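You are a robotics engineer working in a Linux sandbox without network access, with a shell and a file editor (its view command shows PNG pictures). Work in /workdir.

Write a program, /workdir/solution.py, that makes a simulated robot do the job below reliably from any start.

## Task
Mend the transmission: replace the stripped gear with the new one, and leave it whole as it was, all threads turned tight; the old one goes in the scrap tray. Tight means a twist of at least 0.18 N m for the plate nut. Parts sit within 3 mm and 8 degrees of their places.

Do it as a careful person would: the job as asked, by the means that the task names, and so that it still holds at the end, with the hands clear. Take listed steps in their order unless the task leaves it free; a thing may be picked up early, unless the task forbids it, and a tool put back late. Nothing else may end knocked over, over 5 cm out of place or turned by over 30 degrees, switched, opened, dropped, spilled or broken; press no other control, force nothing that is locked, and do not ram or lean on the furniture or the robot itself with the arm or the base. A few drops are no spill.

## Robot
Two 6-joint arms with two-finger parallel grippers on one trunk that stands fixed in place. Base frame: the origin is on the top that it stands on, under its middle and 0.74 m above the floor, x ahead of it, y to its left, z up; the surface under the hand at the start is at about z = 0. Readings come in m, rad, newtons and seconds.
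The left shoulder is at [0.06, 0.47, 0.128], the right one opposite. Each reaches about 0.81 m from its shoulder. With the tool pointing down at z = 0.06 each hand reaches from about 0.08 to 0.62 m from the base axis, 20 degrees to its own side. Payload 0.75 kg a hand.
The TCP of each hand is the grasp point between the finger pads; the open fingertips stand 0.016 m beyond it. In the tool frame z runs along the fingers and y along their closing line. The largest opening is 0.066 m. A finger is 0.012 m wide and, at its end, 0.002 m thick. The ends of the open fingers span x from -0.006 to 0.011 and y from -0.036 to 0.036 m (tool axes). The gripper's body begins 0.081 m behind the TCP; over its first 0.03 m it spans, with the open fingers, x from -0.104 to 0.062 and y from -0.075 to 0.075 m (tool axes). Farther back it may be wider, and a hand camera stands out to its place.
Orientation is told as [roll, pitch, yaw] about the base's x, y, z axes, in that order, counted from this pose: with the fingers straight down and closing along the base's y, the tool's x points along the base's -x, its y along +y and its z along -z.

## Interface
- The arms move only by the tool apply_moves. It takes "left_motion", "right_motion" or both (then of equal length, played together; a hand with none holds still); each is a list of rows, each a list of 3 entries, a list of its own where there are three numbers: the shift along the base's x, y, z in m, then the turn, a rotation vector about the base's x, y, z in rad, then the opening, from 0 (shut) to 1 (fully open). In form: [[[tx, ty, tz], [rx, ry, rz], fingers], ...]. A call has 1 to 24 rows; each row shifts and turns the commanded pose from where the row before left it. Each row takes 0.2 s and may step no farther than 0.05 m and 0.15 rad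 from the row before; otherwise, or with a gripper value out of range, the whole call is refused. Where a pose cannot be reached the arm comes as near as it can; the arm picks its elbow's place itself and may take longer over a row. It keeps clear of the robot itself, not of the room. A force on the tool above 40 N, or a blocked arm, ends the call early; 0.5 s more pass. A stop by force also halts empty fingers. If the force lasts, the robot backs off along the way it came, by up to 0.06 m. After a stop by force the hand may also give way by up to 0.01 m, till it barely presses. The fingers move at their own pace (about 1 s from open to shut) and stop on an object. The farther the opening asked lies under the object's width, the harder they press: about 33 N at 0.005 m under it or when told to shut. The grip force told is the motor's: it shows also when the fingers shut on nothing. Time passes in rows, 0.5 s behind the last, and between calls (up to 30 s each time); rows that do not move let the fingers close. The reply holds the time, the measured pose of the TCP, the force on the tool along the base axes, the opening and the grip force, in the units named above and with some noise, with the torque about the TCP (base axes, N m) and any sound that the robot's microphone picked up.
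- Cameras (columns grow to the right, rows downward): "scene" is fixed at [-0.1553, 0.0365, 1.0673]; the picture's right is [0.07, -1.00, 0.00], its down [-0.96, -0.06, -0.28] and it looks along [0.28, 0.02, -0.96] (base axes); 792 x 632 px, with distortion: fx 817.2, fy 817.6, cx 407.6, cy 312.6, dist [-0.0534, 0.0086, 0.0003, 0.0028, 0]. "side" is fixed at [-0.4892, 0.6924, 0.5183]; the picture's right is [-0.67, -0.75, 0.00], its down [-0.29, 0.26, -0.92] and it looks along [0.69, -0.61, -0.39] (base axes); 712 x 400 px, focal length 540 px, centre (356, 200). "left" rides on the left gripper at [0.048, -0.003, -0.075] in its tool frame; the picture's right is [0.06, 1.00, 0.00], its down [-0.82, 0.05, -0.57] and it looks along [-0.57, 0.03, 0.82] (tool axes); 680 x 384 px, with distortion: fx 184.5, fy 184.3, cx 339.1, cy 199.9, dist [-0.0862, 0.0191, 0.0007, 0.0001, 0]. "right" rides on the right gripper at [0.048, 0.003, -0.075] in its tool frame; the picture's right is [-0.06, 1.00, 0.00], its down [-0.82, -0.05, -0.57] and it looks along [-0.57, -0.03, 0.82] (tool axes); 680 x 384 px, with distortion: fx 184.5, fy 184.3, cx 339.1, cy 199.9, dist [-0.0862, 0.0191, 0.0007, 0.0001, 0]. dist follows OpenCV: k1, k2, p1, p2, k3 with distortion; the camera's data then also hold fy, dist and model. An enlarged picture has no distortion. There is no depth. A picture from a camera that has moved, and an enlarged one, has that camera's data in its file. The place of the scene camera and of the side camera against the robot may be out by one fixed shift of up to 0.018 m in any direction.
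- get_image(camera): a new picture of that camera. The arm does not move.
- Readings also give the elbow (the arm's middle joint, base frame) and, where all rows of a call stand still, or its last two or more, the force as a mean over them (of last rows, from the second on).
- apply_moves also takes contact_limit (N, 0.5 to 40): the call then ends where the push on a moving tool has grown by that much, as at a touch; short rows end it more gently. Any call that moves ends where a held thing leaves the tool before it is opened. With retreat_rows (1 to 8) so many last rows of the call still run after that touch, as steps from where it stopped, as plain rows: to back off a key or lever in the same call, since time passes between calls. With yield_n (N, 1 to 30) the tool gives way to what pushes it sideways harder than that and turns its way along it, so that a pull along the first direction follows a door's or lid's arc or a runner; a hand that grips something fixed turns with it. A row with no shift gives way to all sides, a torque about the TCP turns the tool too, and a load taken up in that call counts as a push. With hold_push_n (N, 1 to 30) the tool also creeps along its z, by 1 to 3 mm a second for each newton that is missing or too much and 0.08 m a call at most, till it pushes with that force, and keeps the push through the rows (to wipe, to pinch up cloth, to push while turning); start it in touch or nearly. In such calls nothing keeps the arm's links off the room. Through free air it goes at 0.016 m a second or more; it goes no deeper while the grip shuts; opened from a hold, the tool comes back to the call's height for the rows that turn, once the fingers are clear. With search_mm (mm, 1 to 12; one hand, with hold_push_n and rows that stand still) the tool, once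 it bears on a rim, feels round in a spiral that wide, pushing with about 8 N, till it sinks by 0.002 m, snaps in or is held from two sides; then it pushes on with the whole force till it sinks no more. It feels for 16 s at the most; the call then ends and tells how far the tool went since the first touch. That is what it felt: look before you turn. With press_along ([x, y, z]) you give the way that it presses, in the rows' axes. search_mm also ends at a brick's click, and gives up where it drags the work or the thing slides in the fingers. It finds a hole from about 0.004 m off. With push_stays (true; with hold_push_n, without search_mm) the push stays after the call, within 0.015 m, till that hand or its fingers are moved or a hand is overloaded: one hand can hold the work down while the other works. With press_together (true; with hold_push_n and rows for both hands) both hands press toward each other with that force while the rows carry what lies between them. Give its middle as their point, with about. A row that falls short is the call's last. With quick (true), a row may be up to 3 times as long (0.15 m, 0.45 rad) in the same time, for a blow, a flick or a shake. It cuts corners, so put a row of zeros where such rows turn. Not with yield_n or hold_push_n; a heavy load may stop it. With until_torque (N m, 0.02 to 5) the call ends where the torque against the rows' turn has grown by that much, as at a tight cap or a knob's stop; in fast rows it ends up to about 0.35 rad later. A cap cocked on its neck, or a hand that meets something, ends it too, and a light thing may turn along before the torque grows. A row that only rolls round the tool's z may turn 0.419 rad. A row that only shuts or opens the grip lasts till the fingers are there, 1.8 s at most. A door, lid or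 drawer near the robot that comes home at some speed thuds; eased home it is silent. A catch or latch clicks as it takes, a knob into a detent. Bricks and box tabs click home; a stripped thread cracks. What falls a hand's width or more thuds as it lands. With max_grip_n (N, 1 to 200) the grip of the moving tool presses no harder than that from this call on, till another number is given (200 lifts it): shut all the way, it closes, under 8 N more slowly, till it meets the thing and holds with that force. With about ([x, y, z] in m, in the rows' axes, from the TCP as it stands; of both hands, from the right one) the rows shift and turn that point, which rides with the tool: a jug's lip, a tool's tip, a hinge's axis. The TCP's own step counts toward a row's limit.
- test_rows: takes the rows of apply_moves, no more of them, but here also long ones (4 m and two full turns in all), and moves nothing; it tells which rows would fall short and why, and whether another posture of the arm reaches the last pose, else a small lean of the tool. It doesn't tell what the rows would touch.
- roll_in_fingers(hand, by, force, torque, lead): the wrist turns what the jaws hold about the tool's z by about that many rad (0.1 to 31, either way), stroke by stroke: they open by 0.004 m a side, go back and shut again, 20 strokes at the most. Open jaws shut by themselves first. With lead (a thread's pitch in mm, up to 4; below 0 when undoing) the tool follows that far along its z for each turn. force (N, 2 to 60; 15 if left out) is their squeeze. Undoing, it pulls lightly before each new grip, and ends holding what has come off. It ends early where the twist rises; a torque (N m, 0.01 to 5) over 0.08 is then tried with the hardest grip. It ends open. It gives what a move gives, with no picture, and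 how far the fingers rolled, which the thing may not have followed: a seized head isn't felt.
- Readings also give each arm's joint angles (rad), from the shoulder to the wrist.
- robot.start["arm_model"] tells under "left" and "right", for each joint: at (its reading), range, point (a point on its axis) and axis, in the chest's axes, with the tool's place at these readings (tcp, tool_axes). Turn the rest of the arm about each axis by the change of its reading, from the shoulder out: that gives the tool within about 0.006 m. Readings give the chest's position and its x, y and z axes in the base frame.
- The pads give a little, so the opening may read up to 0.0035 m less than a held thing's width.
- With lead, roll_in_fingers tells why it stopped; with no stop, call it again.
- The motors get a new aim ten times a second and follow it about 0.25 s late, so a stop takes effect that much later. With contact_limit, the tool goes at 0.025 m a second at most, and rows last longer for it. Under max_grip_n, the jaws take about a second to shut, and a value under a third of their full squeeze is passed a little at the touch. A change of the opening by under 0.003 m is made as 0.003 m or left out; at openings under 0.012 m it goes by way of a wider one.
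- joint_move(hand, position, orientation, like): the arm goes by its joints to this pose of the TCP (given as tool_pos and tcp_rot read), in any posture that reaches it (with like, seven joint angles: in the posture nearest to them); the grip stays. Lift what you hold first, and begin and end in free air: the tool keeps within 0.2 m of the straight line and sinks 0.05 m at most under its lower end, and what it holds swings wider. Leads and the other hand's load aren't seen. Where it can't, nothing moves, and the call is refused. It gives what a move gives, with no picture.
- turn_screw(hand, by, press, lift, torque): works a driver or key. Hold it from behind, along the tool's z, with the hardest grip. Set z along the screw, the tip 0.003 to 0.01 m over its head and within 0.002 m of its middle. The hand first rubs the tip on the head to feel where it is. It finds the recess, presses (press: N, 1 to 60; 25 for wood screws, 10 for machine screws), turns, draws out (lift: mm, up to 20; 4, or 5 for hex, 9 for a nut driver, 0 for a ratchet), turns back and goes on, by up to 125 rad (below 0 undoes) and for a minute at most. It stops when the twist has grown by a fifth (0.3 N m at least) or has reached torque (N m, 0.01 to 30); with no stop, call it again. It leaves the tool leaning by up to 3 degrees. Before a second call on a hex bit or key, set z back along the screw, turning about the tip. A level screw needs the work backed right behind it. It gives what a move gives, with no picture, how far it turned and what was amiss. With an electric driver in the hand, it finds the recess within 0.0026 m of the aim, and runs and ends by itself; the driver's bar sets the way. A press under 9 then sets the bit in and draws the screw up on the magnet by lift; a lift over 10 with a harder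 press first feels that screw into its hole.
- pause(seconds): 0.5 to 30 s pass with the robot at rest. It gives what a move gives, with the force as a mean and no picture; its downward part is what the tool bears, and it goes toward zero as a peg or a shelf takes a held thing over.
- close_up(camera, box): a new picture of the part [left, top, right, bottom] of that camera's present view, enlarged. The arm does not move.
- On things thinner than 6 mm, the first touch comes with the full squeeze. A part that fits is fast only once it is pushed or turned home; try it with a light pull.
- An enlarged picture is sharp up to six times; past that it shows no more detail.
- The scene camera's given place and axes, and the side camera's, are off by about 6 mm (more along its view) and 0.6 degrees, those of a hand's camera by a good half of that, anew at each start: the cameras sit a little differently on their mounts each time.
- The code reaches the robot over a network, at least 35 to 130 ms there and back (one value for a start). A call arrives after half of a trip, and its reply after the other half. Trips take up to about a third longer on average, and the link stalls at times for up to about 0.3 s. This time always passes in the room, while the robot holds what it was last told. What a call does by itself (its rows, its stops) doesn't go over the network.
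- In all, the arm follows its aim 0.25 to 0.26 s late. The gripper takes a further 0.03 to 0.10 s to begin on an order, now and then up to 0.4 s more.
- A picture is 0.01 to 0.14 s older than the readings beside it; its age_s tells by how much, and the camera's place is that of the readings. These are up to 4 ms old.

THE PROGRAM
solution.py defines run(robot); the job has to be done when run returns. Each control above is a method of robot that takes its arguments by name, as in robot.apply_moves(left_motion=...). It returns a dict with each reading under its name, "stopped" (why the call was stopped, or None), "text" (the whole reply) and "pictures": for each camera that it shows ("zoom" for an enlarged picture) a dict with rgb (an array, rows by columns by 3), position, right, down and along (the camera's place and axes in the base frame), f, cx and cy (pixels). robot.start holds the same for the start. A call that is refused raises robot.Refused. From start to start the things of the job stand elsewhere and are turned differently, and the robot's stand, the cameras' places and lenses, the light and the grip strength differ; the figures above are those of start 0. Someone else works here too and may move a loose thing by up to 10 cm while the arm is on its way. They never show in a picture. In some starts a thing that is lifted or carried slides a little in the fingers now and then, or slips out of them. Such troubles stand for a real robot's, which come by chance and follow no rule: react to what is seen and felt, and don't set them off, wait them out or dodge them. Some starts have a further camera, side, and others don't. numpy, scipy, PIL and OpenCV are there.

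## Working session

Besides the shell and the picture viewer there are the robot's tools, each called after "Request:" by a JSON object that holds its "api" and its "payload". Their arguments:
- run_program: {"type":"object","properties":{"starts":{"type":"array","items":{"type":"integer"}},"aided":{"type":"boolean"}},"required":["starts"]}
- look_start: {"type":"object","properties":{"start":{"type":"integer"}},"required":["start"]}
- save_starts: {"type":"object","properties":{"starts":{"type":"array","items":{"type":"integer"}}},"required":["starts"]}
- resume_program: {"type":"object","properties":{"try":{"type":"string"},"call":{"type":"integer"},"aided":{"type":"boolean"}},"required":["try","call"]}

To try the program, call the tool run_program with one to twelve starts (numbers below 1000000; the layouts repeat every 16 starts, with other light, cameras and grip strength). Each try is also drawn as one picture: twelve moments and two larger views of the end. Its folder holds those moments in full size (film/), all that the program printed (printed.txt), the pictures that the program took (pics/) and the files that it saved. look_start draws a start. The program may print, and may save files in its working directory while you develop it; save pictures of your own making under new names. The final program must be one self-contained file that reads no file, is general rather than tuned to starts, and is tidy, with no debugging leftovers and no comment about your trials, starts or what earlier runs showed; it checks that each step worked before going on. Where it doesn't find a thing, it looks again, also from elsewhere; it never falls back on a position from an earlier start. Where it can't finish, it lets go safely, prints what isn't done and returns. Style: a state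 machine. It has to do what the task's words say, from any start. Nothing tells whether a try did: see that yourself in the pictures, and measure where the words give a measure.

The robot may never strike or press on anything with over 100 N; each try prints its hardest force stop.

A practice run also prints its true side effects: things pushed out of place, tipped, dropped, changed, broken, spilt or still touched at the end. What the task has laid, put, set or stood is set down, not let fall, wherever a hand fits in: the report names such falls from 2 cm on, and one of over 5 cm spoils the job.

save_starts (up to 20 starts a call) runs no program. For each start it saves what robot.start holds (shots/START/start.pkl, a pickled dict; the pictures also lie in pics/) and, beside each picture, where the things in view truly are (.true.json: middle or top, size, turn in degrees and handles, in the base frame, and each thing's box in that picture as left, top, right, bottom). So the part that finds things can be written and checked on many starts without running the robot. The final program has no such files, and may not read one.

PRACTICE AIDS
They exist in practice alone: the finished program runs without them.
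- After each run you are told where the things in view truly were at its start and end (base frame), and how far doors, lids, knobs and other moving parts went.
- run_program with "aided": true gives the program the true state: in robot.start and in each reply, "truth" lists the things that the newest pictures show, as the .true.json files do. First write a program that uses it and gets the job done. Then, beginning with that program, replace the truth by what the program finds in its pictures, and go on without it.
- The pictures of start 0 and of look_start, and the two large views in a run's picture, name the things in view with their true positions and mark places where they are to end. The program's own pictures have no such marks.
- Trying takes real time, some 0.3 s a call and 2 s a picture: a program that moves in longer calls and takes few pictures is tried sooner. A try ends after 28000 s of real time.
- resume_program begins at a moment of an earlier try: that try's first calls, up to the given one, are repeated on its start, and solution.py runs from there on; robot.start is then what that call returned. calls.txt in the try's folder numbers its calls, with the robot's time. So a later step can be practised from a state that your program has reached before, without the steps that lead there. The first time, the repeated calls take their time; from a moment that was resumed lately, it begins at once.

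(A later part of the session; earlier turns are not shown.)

```bash
cd /workdir; ls; ls src runs runs/005_start1; cat src/a_vision.py; cat src/exp2.py
```

```text
pics
runs
shots
solution.py
src
start0
runs:
002_start11
002_start4
003_start5
004_start0
004_start9
005_start1

runs/005_start1:
calls.txt
data.pkl
film
film.png
pics
printed.txt
solution.py
state.pkl

src:
a_vision.py
exp2.py
exp_base.py
fit1.py
fit2.py
fit3.py
kin0.py
kin1.py
kin2.py
sheet.py
vis0.py
import re

import cv2
import numpy as np
from scipy.spatial.transform import Rotation

MM, DEG = 1e-3, np.pi / 180
EX, EY, EZ = np.eye(3)


# --------------------------------------------------------------------------- poses

def frame(p=(0, 0, 0), R=np.eye(3)):
    T = np.eye(4)
    T[:3, :3], T[:3, 3] = R, p
    return T


def rot(w):
    return Rotation.from_rotvec(w).as_matrix()


def rotvec(R):
    return Rotation.from_matrix(R[:3, :3]).as_rotvec()


def upright(p, yaw=0.0):
    return frame(p, rot(yaw * EZ))


def yaw_of(T):
    return np.arctan2(T[1, 0], T[0, 0])


def inv(T):
    return frame(-T[:3, :3].T @ T[:3, 3], T[:3, :3].T)


def apply(T, points):
    return np.asarray(points, float) @ T[:3, :3].T + T[:3, 3]


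def nudge(T, x):
    """T turned by x[:3] and shifted by x[3:] in its own axes."""
    return T @ frame(x[3:], rot(x[:3]))


def between(A, B):
    """The nudge that takes A to B."""
    D = inv(A) @ B
    return np.r_[rotvec(D), D[:3, 3]]


def shifted(T, d):
    return frame(T[:3, 3] + d, T[:3, :3])


def adjoint(T):
    """Maps a small nudge of the frame T into the axes and origin that T is given in."""
    R = T[:3, :3]
    return np.block([[R, np.zeros((3, 3))], [np.cross(T[:3, 3], R.T).T, R]])


def wrap(a, period=2 * np.pi):
    return (a + period / 2) % period - period / 2


def spread(turn, shift):
    """A pose covariance from standard deviations in degrees and millimetres."""
    return np.diag(np.r_[np.ones(3) * turn * DEG, np.ones(3) * shift * MM] ** 2)


# --------------------------------------------------------------------------- pictures

BLUE, RED, GREEN, YELLOW, LIGHT, DARK, ANY = range(7)


def channels(rgb):
    """How blue, red, green, yellow, light and dark each pixel is."""
    r, g, b = np.moveaxis(np.maximum(rgb, 0), -1, 0)
    total = r + g + b + 30
    light = np.log(total) / 3
    return np.stack([1.5 * (b - r) / total, 1.5 * (r - np.maximum(g, b)) / total,
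                     3 * (g - np.maximum(r, b)) / total, 2.5 * (np.minimum(r, g) - b) / total,
                     light, -light], -1)


class View:
    """A picture with its camera. Points are given in the camera's axes."""

    def __init__(self, picture):
        self.rgb = picture["rgb"].astype(np.float32)
        self.size = np.array(self.rgb.shape[1::-1])
        u, _, vt = np.linalg.svd(np.array([picture[k] for k in ("right", "down", "along")]).T)
        self.told = frame(picture["position"], u @ vt)
        self.pose = self.told
        self.f = np.array([picture["f"], picture.get("fy", picture["f"])])
        self.centre = np.array([picture["cx"], picture["cy"]]) - 0.5
        self.dist = picture.get("dist")
        self.covered = np.zeros(self.rgb.shape[:2], np.uint8)

    def project(self, Q):
        xy = Q[..., :2] / np.maximum(Q[..., 2:], 1e-3)
        if self.dist is not None:
            k1, k2, p1, p2, k3 = self.dist
            x, y = xy[..., 0], xy[..., 1]
            r2 = x * x + y * y
            bent = np.minimum(r2, 9.0)
            xy = xy * (1 + bent * (k1 + bent * (k2 + bent * k3)))[..., None] + np.stack(
                [2 * p1 * x * y + p2 * (r2 + 2 * x * x), p1 * (r2 + 2 * y * y) + 2 * p2 * x * y], -1)
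        return xy * self.f + self.centre

    def pixel(self, points):
        return self.project(apply(inv(self.pose), points))

    def sample(self, uv, image=None, how=cv2.INTER_CUBIC):
        uv = uv.astype(np.float32)
        return cv2.remap(self.rgb if image is None else image, uv[..., 0], uv[..., 1], how,
                         borderMode=cv2.BORDER_REPLICATE)

    def shows(self, uv, margin=3):
        inside = ((uv > margin) & (uv < self.size - 1 - margin)).all(-1)
        u, v = np.moveaxis(uv.clip(0, self.size - 1).round().astype(int), -1, 0)
        return inside & (self.covered[v, u] == 0)

    def cover(self, Q, grow=3):
        """Marks the hull of these points as hidden."""
        hull = cv2.convexHull(self.project(Q[Q[:, 2] > 0.005]).clip(-2e4, 2e4).astype(np.int32))
        cv2.fillConvexPoly(self.covered, hull, 1)
        cv2.polylines(self.covered, [hull], True, 1, 2 * grow + 1)


# --------------------------------------------------------------------------- edge models
# An edge model has a row for each point on an edge: the point, the edge's direction, a
# direction toward the edge's inner side, and the channel that is higher on that side.

def line(a, b, inward, channel, n):
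    a, b = np.array(a, float), np.array(b, float)
    t = (np.arange(n)[:, None] + 0.5) / n
    return np.c_[a + t * (b - a), np.tile(np.r_[(b - a) / np.linalg.norm(b - a), inward, channel], (n, 1))]


def circle(centre, r, channel, n=32, side=1, arc=(0, 2 * np.pi)):
    a = arc[0] + (np.arange(n) + 0.5) / n * (arc[1] - arc[0])
    out = np.c_[np.cos(a), np.sin(a), 0 * a]
    return np.c_[centre + r * out, np.cross(EZ, out), -side * out, np.full(n, channel)]


def polygon(corners, channel, n, side=1):
    """The outline of a level polygon whose corners run anticlockwise."""
    return np.vstack([line(a + 0.12 * (b - a), b - 0.12 * (b - a),
                           side * np.cross(EZ, b - a) / np.linalg.norm(b - a), channel, n)
                      for a, b in zip(corners, np.roll(corners, -1, 0))])


def ring(centre, r, n, phase=0.0):
    a = phase + np.arange(n) * 2 * np.pi / n
    return centre + np.c_[r * np.cos(a), r * np.sin(a), 0 * a]


def moved(T, edges):
    R = T[:3, :3].T
    return np.c_[apply(T, edges[:, :3]), edges[:, 3:6] @ R, edges[:, 6:9] @ R, edges[:, 9]]


def unhidden(edges, eye, posts=(), boxes=()):
    """The edges not hidden by upright cylinders (x, y, r, foot, top) or boxes (low, high)."""
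    P = edges[:, :3]
    d = eye - P + 1e-9
    hidden = np.zeros(len(P), bool)
    for x, y, r, foot, top in posts:
        t0, t1 = ((foot - P[:, 2]) / d[:, 2]).clip(0.002), (top - P[:, 2]) / d[:, 2]
        q = P[:, :2] - [x, y]
        t = (-(q * d[:, :2]).sum(1) / (d[:, :2] ** 2).sum(1)).clip(t0, np.maximum(t0, t1))
        hidden |= (t1 > t0) & (np.linalg.norm(q + t[:, None] * d[:, :2], axis=1) < r)
    for low, high in boxes:
        a, b = (low - P) / d, (high - P) / d
        hidden |= np.maximum(np.minimum(a, b).max(1), 0.003) < np.maximum(a, b).min(1)
    return edges[~hidden]


def in_picture(view, pose, edges):
    """Pixels of the edge points, with their directions and outward normals in the picture."""
    Q = moved(pose, edges)
    uv = view.project(Q[:, :3])
    along = view.project(Q[:, :3] + 1e-4 * Q[:, 3:6]) - uv
    along /= np.linalg.norm(along, axis=1, keepdims=True) + 1e-12
    normal = np.c_[-along[:, 1], along[:, 0]]
    inward = view.project(Q[:, :3] + 1e-4 * Q[:, 6:9]) - uv
    return uv, along, -normal * np.sign((normal * inward).sum(1) + 1e-12)[:, None]


def find_edges(view, uv, along, normal, channel, reach):
    """For each point, how far along its normal the picture shows that kind of edge (or NaN)."""
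    s = np.arange(-np.ceil(reach) - 2, np.ceil(reach) + 2.01, 0.5)
    across = uv[:, None] + s[None, :, None] * normal[:, None]
    profile = sum(view.sample(across + k * along[:, None]) for k in (-1, 0, 1)) / 3
    slope = np.linalg.norm(profile[:, 2:] - profile[:, :-2], axis=2)[:, 2:-2]
    level = channels(profile)
    step = level[:, :-6] - level[:, 6:]
    step = np.concatenate([step, np.abs(step).max(-1, keepdims=True)], -1)
    step = np.take_along_axis(step, channel[:, None, None], 2)[..., 0]
    s = s[3:-3]
    peak = np.zeros(slope.shape, bool)
    peak[:, 1:-1] = (slope[:, 1:-1] >= slope[:, :-2]) & (slope[:, 1:-1] > slope[:, 2:])
    score = np.where(peak & (step > 0.035), np.sqrt(step.clip(0, 0.25) * slope), 0)
    score = score * np.exp(-0.5 * (s / reach) ** 2)
    i, k = np.arange(len(uv)), score.argmax(1).clip(1, len(s) - 2)
    a, b, c = slope[i, k - 1], slope[i, k], slope[i, k + 1]
    return np.where(score[i, k] > 0, s[k] + 0.25 * (a - c) / np.minimum(a - 2 * b + c, -1e-6), np.nan)


class Fit:
    """A model's pose in a camera's axes, refined on the picture's edges from a first guess.

    model(eye) gives the edges that show from the point eye. The prior is a pose and its
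    covariance. Afterwards share tells what part of the edges was found where it should be,
    and info how well the picture alone fixes the pose.
    """

    def __init__(self, view, model, prior, cov, guess=None, reaches=(6, 4, 3, 2, 2), noise=1.0):
        self.view, self.pose = view, prior if guess is None else guess
        self.share, self.count, self.info = 0.0, 0, np.zeros((6, 6))
        stiffness = np.linalg.inv(cov)
        for reach in reaches:
            edges = model(inv(self.pose)[:3, 3])
            uv, along, normal = in_picture(view, self.pose, edges)
            seen = view.shows(uv)
            self.edges = edges = edges[seen]
            if len(edges) < 8:
                self.share, self.count = 0.0, 0
                break
            offset = find_edges(view, uv[seen], along[seen], normal[seen], edges[:, 9].astype(int), reach)
            ok = ~np.isnan(offset)
            P, n = edges[ok, :3], normal[seen][ok]
            target = uv[seen][ok] + offset[ok, None] * n
            for _ in range(3):
                Q = apply(self.pose, P)
                miss = ((view.project(Q) - target) * n).sum(1)
                g = np.c_[n * view.f, -(n * view.f * Q[:, :2]).sum(1) / Q[:, 2]] / Q[:, 2:] @ self.pose[:3, :3]
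                J = np.c_[np.cross(P, g), g]
                weight = (1 + (miss / (0.35 * reach)) ** 2) ** -2 / noise ** 2
                self.info = J.T @ (weight[:, None] * J)
                pull = J.T @ (weight * miss) + stiffness @ between(prior, self.pose)
                self.pose = nudge(self.pose, -np.linalg.solve(self.info + stiffness, pull))
            self.good = np.zeros(len(edges), bool)
            self.good[ok] = np.abs(miss) < 0.35 * reaches[-1]
            self.count = int(self.good.sum())
            self.share = self.count / len(edges)
        off = between(prior, self.pose)
        self.strain = off @ stiffness @ off
        self.cov = np.linalg.inv(self.info + stiffness)


def rough_pose(view, model, prior, cov, rng):
    """A pose drawn from a wide prior and narrowed down until the model's contrasts show."""
    maps = channels(cv2.GaussianBlur(view.rgb, (0, 0), 1.0))
    mean, shape = np.zeros(6), cov
    for _ in range(12):
        pose = nudge(prior, mean)
        edges = model(inv(pose)[:3, 3])
        edges = edges[edges[:, 9] != ANY]
        edges = edges[::max(1, len(edges) // 160)]
        normal, channel = in_picture(view, pose, edges)[2], edges[:, 9].astype(int)
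        x = rng.multivariate_normal(mean, shape, 400, method="cholesky")
        points = np.einsum("kij,nj->kni", rot(x[:, :3]), edges[:, :3]) + x[:, None, 3:]
        uv = view.project(apply(prior, points))
        gap = np.clip(0.6 * np.median(((uv - uv.mean(0)) * normal).sum(-1).std(0)), 1.5, 12)
        inner, outer = (maps[p[..., 1], p[..., 0], channel] for p in (
            (uv + k * gap * normal).clip(0, view.size - 1).round().astype(int) for k in (-1, 1)))
        score = ((inner - outer).clip(-0.05, 0.25) * view.shows(uv)).sum(1)
        best = x[np.argsort(-score)[:30]]
        mean, shape = best.mean(0), 0.75 * np.cov(best.T) + 0.25 * shape
    return nudge(prior, mean)


def search_fit(view, model, prior, cov, enough, tries=6, **options):
    """The best of several fits: from the prior itself, then from rough searches round it."""
    rng = np.random.default_rng(0)
    best = Fit(view, model, prior, cov, **options)
    for _ in range(tries):
        if best.share >= enough:
            break
        fit = Fit(view, model, prior, cov, rough_pose(view, model, prior, cov, rng), **options)
        if fit.count - fit.strain > best.count - best.strain:
            best = fit
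    return best
import pickle,time
TOOL_DOWN=np.diag([-1.,1,-1])
RIG=upright([.14,.06,0])
def tool(p,yaw=0.): return frame(p,rot(yaw*EZ)@TOOL_DOWN)
def finger_edges(w,x0=.0025):
    E=[]
    for s in(-1,1):
        A=np.array([x0+.005,s*(w/2-.0001),.016]);B=A-[.01,0,0];C=A+[0,s*.0016,0]
        d1=np.array([.192,s*.466,-1]);d2=np.array([-.354,s*.099,-1])
        E+=[line(A-[.001,0,0],B+[.001,0,0],[0,s,0],DARK,16),line(C+d1*.001,C+d1*.018,[-1,0,0],DARK,20),line(B+d2*.001,B+d2*.018,[0,s,0],DARK,20)]
    return np.vstack(E)
def rig0(eye):
    E=[line([.022,-.1,.117],[.022,.1,.117],-EX,BLUE,60),line([-.022,-.1,.117],[-.022,.1,.117],EX,LIGHT,60),
       circle([0,-.0242,.1353],.0212,RED),circle([0,-.0242,.151],.011,GREEN,12,arc=(-1.1,1.1)),circle([0,.0138,.1175],.0142,BLUE,side=-1),circle([0,.0138,.1175],.0118,RED),
       line([-.0368,-.1,.0645],[-.0368,.1,.0645],EX,BLUE,50)]
    for s in(-1,1): E+=[line([-.022,s*.1,.117],[.022,s*.1,.117],-s*EY,BLUE,14),circle([0,s*.086,.1373],.00307,DARK,10),line([-.036,s*.1012,.066],[.036,s*.1012,.066],-s*EY,BLUE,20)]
    return unhidden(np.vstack(E),eye,[(0,-.024,.0205,.117,.1345),(0,-.024,.010,.135,.150),(0,.086,.013,.117,.136),(0,-.086,.013,.117,.136)],[(np.array([-.0215,-.0995,.108]),np.array([.0215,.0995,.1165]))])
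MOUNT={'left':frame([.048,-.0028,-.0745],rot([-0.4899,-0.461,1.4595])),'right':frame([.048,.0028,-.0745],rot([-0.4689,-0.4972,1.5745]))}
DATA=[]
class H:
    def __init__(s,robot,side):
        s.robot=robot;s.side=side;s.o=robot.start;s.am=robot.start.get('arm_model',{}).get(side);s.cmd=s.read();s.g=1.;s.dq=np.zeros(6);s.mount=MOUNT[side]
    def __getitem__(s,k): return s.o[s.side+'_'+k]
    def read(s): return frame(s['tool_pos'],Rotation.from_euler('xyz',s['tcp_rot']).as_matrix()@TOOL_DOWN)
    def jac(s,T):
        am=s.am;q=s['joint angles'];R=np.eye(3);t=np.zeros(3);A=[];P=[]
        for j in (0,1,3,4,5,6):
            a=np.array(am['axis'][j]);a/=np.linalg.norm(a);p=np.array(am['point'][j]);A.append(R@a);P.append(R@p+t+[0,0,.128])
            r=rot(a*(q[j]-am['at'][j]));t=R@(p-r@p)+t;R=R@r
        A=np.array(A);P=np.array(P);return np.vstack([T[:3,:3].T@A.T,T[:3,:3].T@np.cross(A,T[:3,3]-P).T])
    def true(s):
        T=s.read();return nudge(T,s.jac(T)@s.dq)
    def note(s,o,tag):
        s.o=o;T=s.true()
        ex=[l for l in o['text'].split('\n') if not l.startswith(('left_','right_','chest','time','left joints','right joints'))]
        print(s.robot._n,s.side,tag,'t',o['time_s'],'true',(T[:3,3]*1e3).round(1),(rotvec(T[:3,:3]@TOOL_DOWN)/DEG).round(1),'lag',((s.cmd[:3,3]-s['tool_pos'])*1e3).round(1),'F',s['contact_force'],'M',s['moment'],'w',s['width'],s['finger_force'],o['stopped'],ex or '')
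        return ex
    def step(s,d=(0,0,0),w=(0,0,0),g=None,v=.03,still=0,tag='',**k):
        d=np.array(d,float);w=np.array(w,float);s.g=s.g if g is None else g
        n=int(max(1,np.ceil(np.linalg.norm(d)/v),np.ceil(np.linalg.norm(w)/.14)))
        rows=[[list(d/n),list(w/n),s.g]]*n+[[[0,0,0],[0,0,0],s.g]]*still
        s.cmd=frame(s.cmd[:3,3]+d,rot(w)@s.cmd[:3,:3])
        while rows:
            o=s.robot.apply_moves(**{s.side+'_motion':rows[:24]},**k);rows=rows[24:]
            ex=s.note(o,'step '+tag)
            if o['stopped'] or 'short' in o['text']: s.cmd=s.read();break
    def go(s,T,**k):
        goal=T@inv(s.true())@s.read() if False else T@inv(inv(s.read())@s.true())
        s.step(goal[:3,3]-s.cmd[:3,3],rotvec(goal[:3,:3]@s.cmd[:3,:3].T),tag='go %s'%(T[:3,3]*1e3).round(1),**k)
    def settle(s,T,n=5,tol=.0007):
        for i in range(n):
            N=s.true();d=T[:3,3]-N[:3,3];w=rotvec(T[:3,:3]@N[:3,:3].T)
            if np.linalg.norm(d)<tol and np.linalg.norm(w)<.01: break
            s.step(d*.8,w*.6,still=1,tag='settle')
    def shot(s,box,tag=''):
        p=s.robot.close_up(camera=s.side,box=box)['pictures']['zoom'];v=View(p)
        v.pose=s.true()@s.mount
        DATA.append(dict(tag=tag,side=s.side,pic=p,true=s.true(),read=s.read(),mount=s.mount,w=s['width'],q=s['joint angles']));return v
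    def calibrate(s):
        v=s.shot([250,120,430,222],'finger');f=search_fit(v,lambda e:finger_edges(s['width']),inv(s.mount),adjoint(s.mount)@spread(.25,3.5)@adjoint(s.mount).T,.8)
        s.mount=inv(f.pose);print('fingers',f.share,between(MOUNT[s.side],s.mount).round(4))
        v=s.shot([120,0,560,248],'rig');A=adjoint(inv(RIG)@s.true())
        f=search_fit(v,rig0,inv(v.pose)@RIG,A@spread(3,6)@A.T,.8,12)
        T=RIG@inv(f.pose)@inv(s.mount);s.dq=np.linalg.solve(s.jac(s.read()),between(s.read(),T));print('rig',f.share,f.count,(s.dq/DEG).round(2))
def szoom(robot,cam,p,h,tag='',pics={}):
    if 'scene' in robot.start.get('pictures',{}) and not pics: pics.update(robot.start['pictures'])
    v=View(pics[cam]);u=v.pixel(p);r=h*v.f[0]/np.linalg.norm(p-v.pose[:3,3]);W,Hh=v.size
    z=robot.close_up(camera=cam,box=[int(max(0,u[0]-r)),int(max(0,u[1]-r*Hh/W)),int(min(W,u[0]+r)),int(min(Hh,u[1]+r*Hh/W))])['pictures']['zoom']
    DATA.append(dict(tag=tag,side=cam,pic=z))
WIDE=[120,0,560,248];NEAR=[240,100,440,213]
def take(h,name,y,zfoot,ztip,width,yaw,lift,park,parkyaw=None,nut=False):
    print('=====',name)
    P=np.array([.14,y,ztip+.016]);op=min(1,(width+.014)/.066)
    h.go(tool([.14,y,.19],yaw),g=op);h.go(tool([.14,y,.19],yaw));h.settle(tool([.14,y,.19],yaw),3);h.shot(WIDE,name+' above');h.shot([240,60,440,173],name+' above zoom')
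    h.go(tool(P+[0,0,.015],yaw),v=.015);h.settle(tool(P+[0,0,.015],yaw),2);h.go(tool(P,yaw),v=.005);h.settle(tool(P,yaw));h.shot(NEAR,name+' at')
    if nut:
        for i in range(3):
            o=h.robot.roll_in_fingers(hand=h.side,by=-31 if True else 31,force=20,lead=-1.0,torque=1.0);h.note(o,'roll');h.cmd=h.read()
            szoom(h.robot,'scene',P,.06,name+' rolled')
            if h['width']<width+.002: break
        h.g=0.
    else:
        h.step(g=0.,still=3,tag='close')
    h.shot(NEAR,name+' gripped');szoom(h.robot,'scene',P,.06,name+' gripped')
    h.step([0,0,.01],v=.002,tag='lift');h.step([0,0,.01],v=.003,tag='lift')
    N=h.true();h.go(tool([.14,y,lift],yaw),v=.006);h.shot(NEAR,name+' held');h.shot(WIDE,name+' held wide');szoom(h.robot,'scene',P,.06,name+' off')
    parkyaw=yaw if parkyaw is None else parkyaw
    h.go(tool([*park,lift],parkyaw));z=ztip+.016-zfoot
    h.go(tool([*park,z+.02],parkyaw));h.go(tool([*park,z+.01],parkyaw),v=.005);h.step([0,0,-.02],v=.004,contact_limit=6,tag='down');h.step(g=op,still=2,tag='open')
    h.shot(NEAR,name+' laid');h.step([0,0,.04],v=.015);h.shot([240,60,440,173],name+' lying');h.go(tool([*park,.19],parkyaw))
def run(robot):
    np.set_printoptions(suppress=True)
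    L,R=H(robot,'left'),H(robot,'right');szoom(robot,'scene',np.array([.14,.06,.1]),.13,'start')
    try:
        L.go(tool([.1,.25,.25],-90*DEG));R.go(tool([.14,.0,.2]));R.calibrate()
        take(R,'keeper',.0358,.136,.139,.022,90*DEG,.19,[.0,-.15])
        take(R,'pulley',.0358,.117,.119,.042,90*DEG,.19,[.0,-.23])
        take(R,'nutR',-.026,.117,.125,.025,90*DEG,.18,[.0,-.30],nut=True)
        R.go(tool([.1,-.25,.25],90*DEG));L.go(tool([.14,.06,.2]));L.calibrate()
        take(L,'nutL',.146,.117,.125,.025,-90*DEG,.18,[.0,.17],nut=True)
    finally:
        pickle.dump(DATA,open('data.pkl','wb'))
        for h in(L,R): h.robot=None
        pickle.dump([L.__dict__,R.__dict__],open('state.pkl','wb'))
```

```bash
cd /workdir; ls runs/005_start1/pics | head -150; cat runs/005_start1/calls.txt | cut -c1-150 | tail -70; cat src/sheet.py
```

```text
000_left.json
000_left.png
000_right.json
000_right.png
000_scene.json
000_scene.png
000_side.json
000_side.png
001_zoom.json
001_zoom.png
004_zoom.json
004_zoom.png
006_zoom.json
006_zoom.png
013_zoom.json
013_zoom.png
014_zoom.json
014_zoom.png
025_zoom.json
025_zoom.png
028_zoom.json
028_zoom.png
029_zoom.json
029_zoom.png
033_zoom.json
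033_zoom.png
034_zoom.json
034_zoom.png
035_zoom.json
035_zoom.png
043_zoom.json
043_zoom.png
045_zoom.json
045_zoom.png
053_zoom.json
053_zoom.png
054_zoom.json
054_zoom.png
066_zoom.json
066_zoom.png
068_zoom.json
068_zoom.png
069_zoom.json
069_zoom.png
074_zoom.json
074_zoom.png
075_zoom.json
075_zoom.png
076_zoom.json
076_zoom.png
084_zoom.json
084_zoom.png
086_zoom.json
086_zoom.png
094_zoom.json
094_zoom.png
095_zoom.json
095_zoom.png
107_zoom.json
107_zoom.png
110_zoom.json
110_zoom.png
112_zoom.json
112_zoom.png
114_zoom.json
114_zoom.png
115_zoom.json
115_zoom.png
116_zoom.json
116_zoom.png
121_zoom.json
121_zoom.png
122_zoom.json
122_zoom.png
123_zoom.json
123_zoom.png
130_zoom.json
130_zoom.png
132_zoom.json
132_zoom.png
137_zoom.json
137_zoom.png
138_zoom.json
138_zoom.png
143_zoom.json
143_zoom.png
145_zoom.json
145_zoom.png
155_zoom.json
155_zoom.png
158_zoom.json
158_zoom.png
161_zoom.json
161_zoom.png
164_zoom.json
164_zoom.png
165_zoom.json
165_zoom.png
166_zoom.json
166_zoom.png
170_zoom.json
170_zoom.png
171_zoom.json
171_zoom.png
172_zoom.json
172_zoom.png
178_zoom.json
178_zoom.png
180_zoom.json
180_zoom.png
89 85.3 s apply_moves
90 86.3 s apply_moves
91 87.2 s apply_moves
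92 87.3 s close_up
93 145.3 s roll_in_fingers
94 145.4 s close_up
95 147.4 s roll_in_fingers
96 147.5 s close_up
97 149.6 s roll_in_fingers
98 149.6 s close_up
99 149.7 s close_up
100 149.7 s close_up
101 151.3 s apply_moves
102 153.1 s apply_moves
103 154.8 s apply_moves
104 154.8 s close_up
105 154.9 s close_up
106 154.9 s close_up
107 157.7 s apply_moves
108 159.2 s apply_moves
109 160.2 s apply_moves
110 161.8 s apply_moves
111 163.3 s apply_moves
112 163.3 s close_up
113 164.5 s apply_moves
114 164.6 s close_up
115 166.1 s apply_moves
116 167.7 s apply_moves
117 170.6 s apply_moves
118 170.7 s close_up
119 170.8 s close_up
120 176.9 s apply_moves
121 177.7 s apply_moves
122 178.6 s apply_moves
123 179.6 s apply_moves
124 179.6 s close_up
125 179.7 s close_up
126 180.8 s apply_moves
127 181.8 s apply_moves
128 182.7 s apply_moves
129 183.9 s apply_moves
130 184.8 s apply_moves
131 185.8 s apply_moves
132 186.7 s apply_moves
133 187.7 s apply_moves
134 188.6 s apply_moves
135 188.7 s close_up
136 263.3 s roll_in_fingers
137 263.3 s close_up
138 351.4 s roll_in_fingers
139 351.4 s close_up
140 425.4 s roll_in_fingers
141 425.5 s close_up
142 425.5 s close_up
143 425.6 s close_up
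144 427.1 s apply_moves
145 428.5 s apply_moves
146 433.2 s apply_moves
147 433.3 s close_up
148 433.3 s close_up
149 433.4 s close_up
150 435.1 s apply_moves
151 436.7 s apply_moves
152 437.6 s apply_moves
153 439.3 s apply_moves
154 440.8 s apply_moves
155 440.9 s close_up
156 442.0 s apply_moves
157 442.1 s close_up
158 443.6 s apply_moves
import sys
from PIL import Image, ImageDraw
def sheet(files,out,cols=2,w=None,label=True):
    ims=[Image.open(f).convert('RGB') for f in files]
    if w: ims=[i.resize((w,int(i.height*w/i.width)),Image.LANCZOS) for i in ims]
    W=max(i.width for i in ims);rows=[ims[i:i+cols] for i in range(0,len(ims),cols)]
    H=[max(i.height for i in r) for r in rows]
    S=Image.new('RGB',(W*cols,sum(H)));y=0;k=0
    for r,h in zip(rows,H):
        for j,i in enumerate(r):
            S.paste(i,(j*W,y))
            if label: ImageDraw.Draw(S).text((j*W+3,y+2),files[k].split('/')[-1][:-4],fill=(255,255,0))
            k+=1
        y+=h
    S.save(out)
if __name__=='__main__':
    sheet(sys.argv[4:],sys.argv[1],int(sys.argv[2]),int(sys.argv[3]) or None)
```

```bash
cd /workdir; P=runs/005_start1/pics; python3 src/sheet.py pics/s1.png 3 600 $P/013_zoom.png $P/014_zoom.png $P/025_zoom.png $P/028_zoom.png $P/033_zoom.png $P/034_zoom.png $P/053_zoom.png $P/054_zoom.png $P/066_zoom.png $P/074_zoom.png $P/075_zoom.png $P/086_zoom.png;  python3 src/sheet.py pics/s2.png 3 600 $P/094_zoom.png $P/095_zoom.png $P/107_zoom.png $P/110_zoom.png $P/112_zoom.png $P/115_zoom.png $P/137_zoom.png $P/138_zoom.png $P/145_zoom.png $P/164_zoom.png $P/170_zoom.png $P/172_zoom.png
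```

```text
(no output)
```

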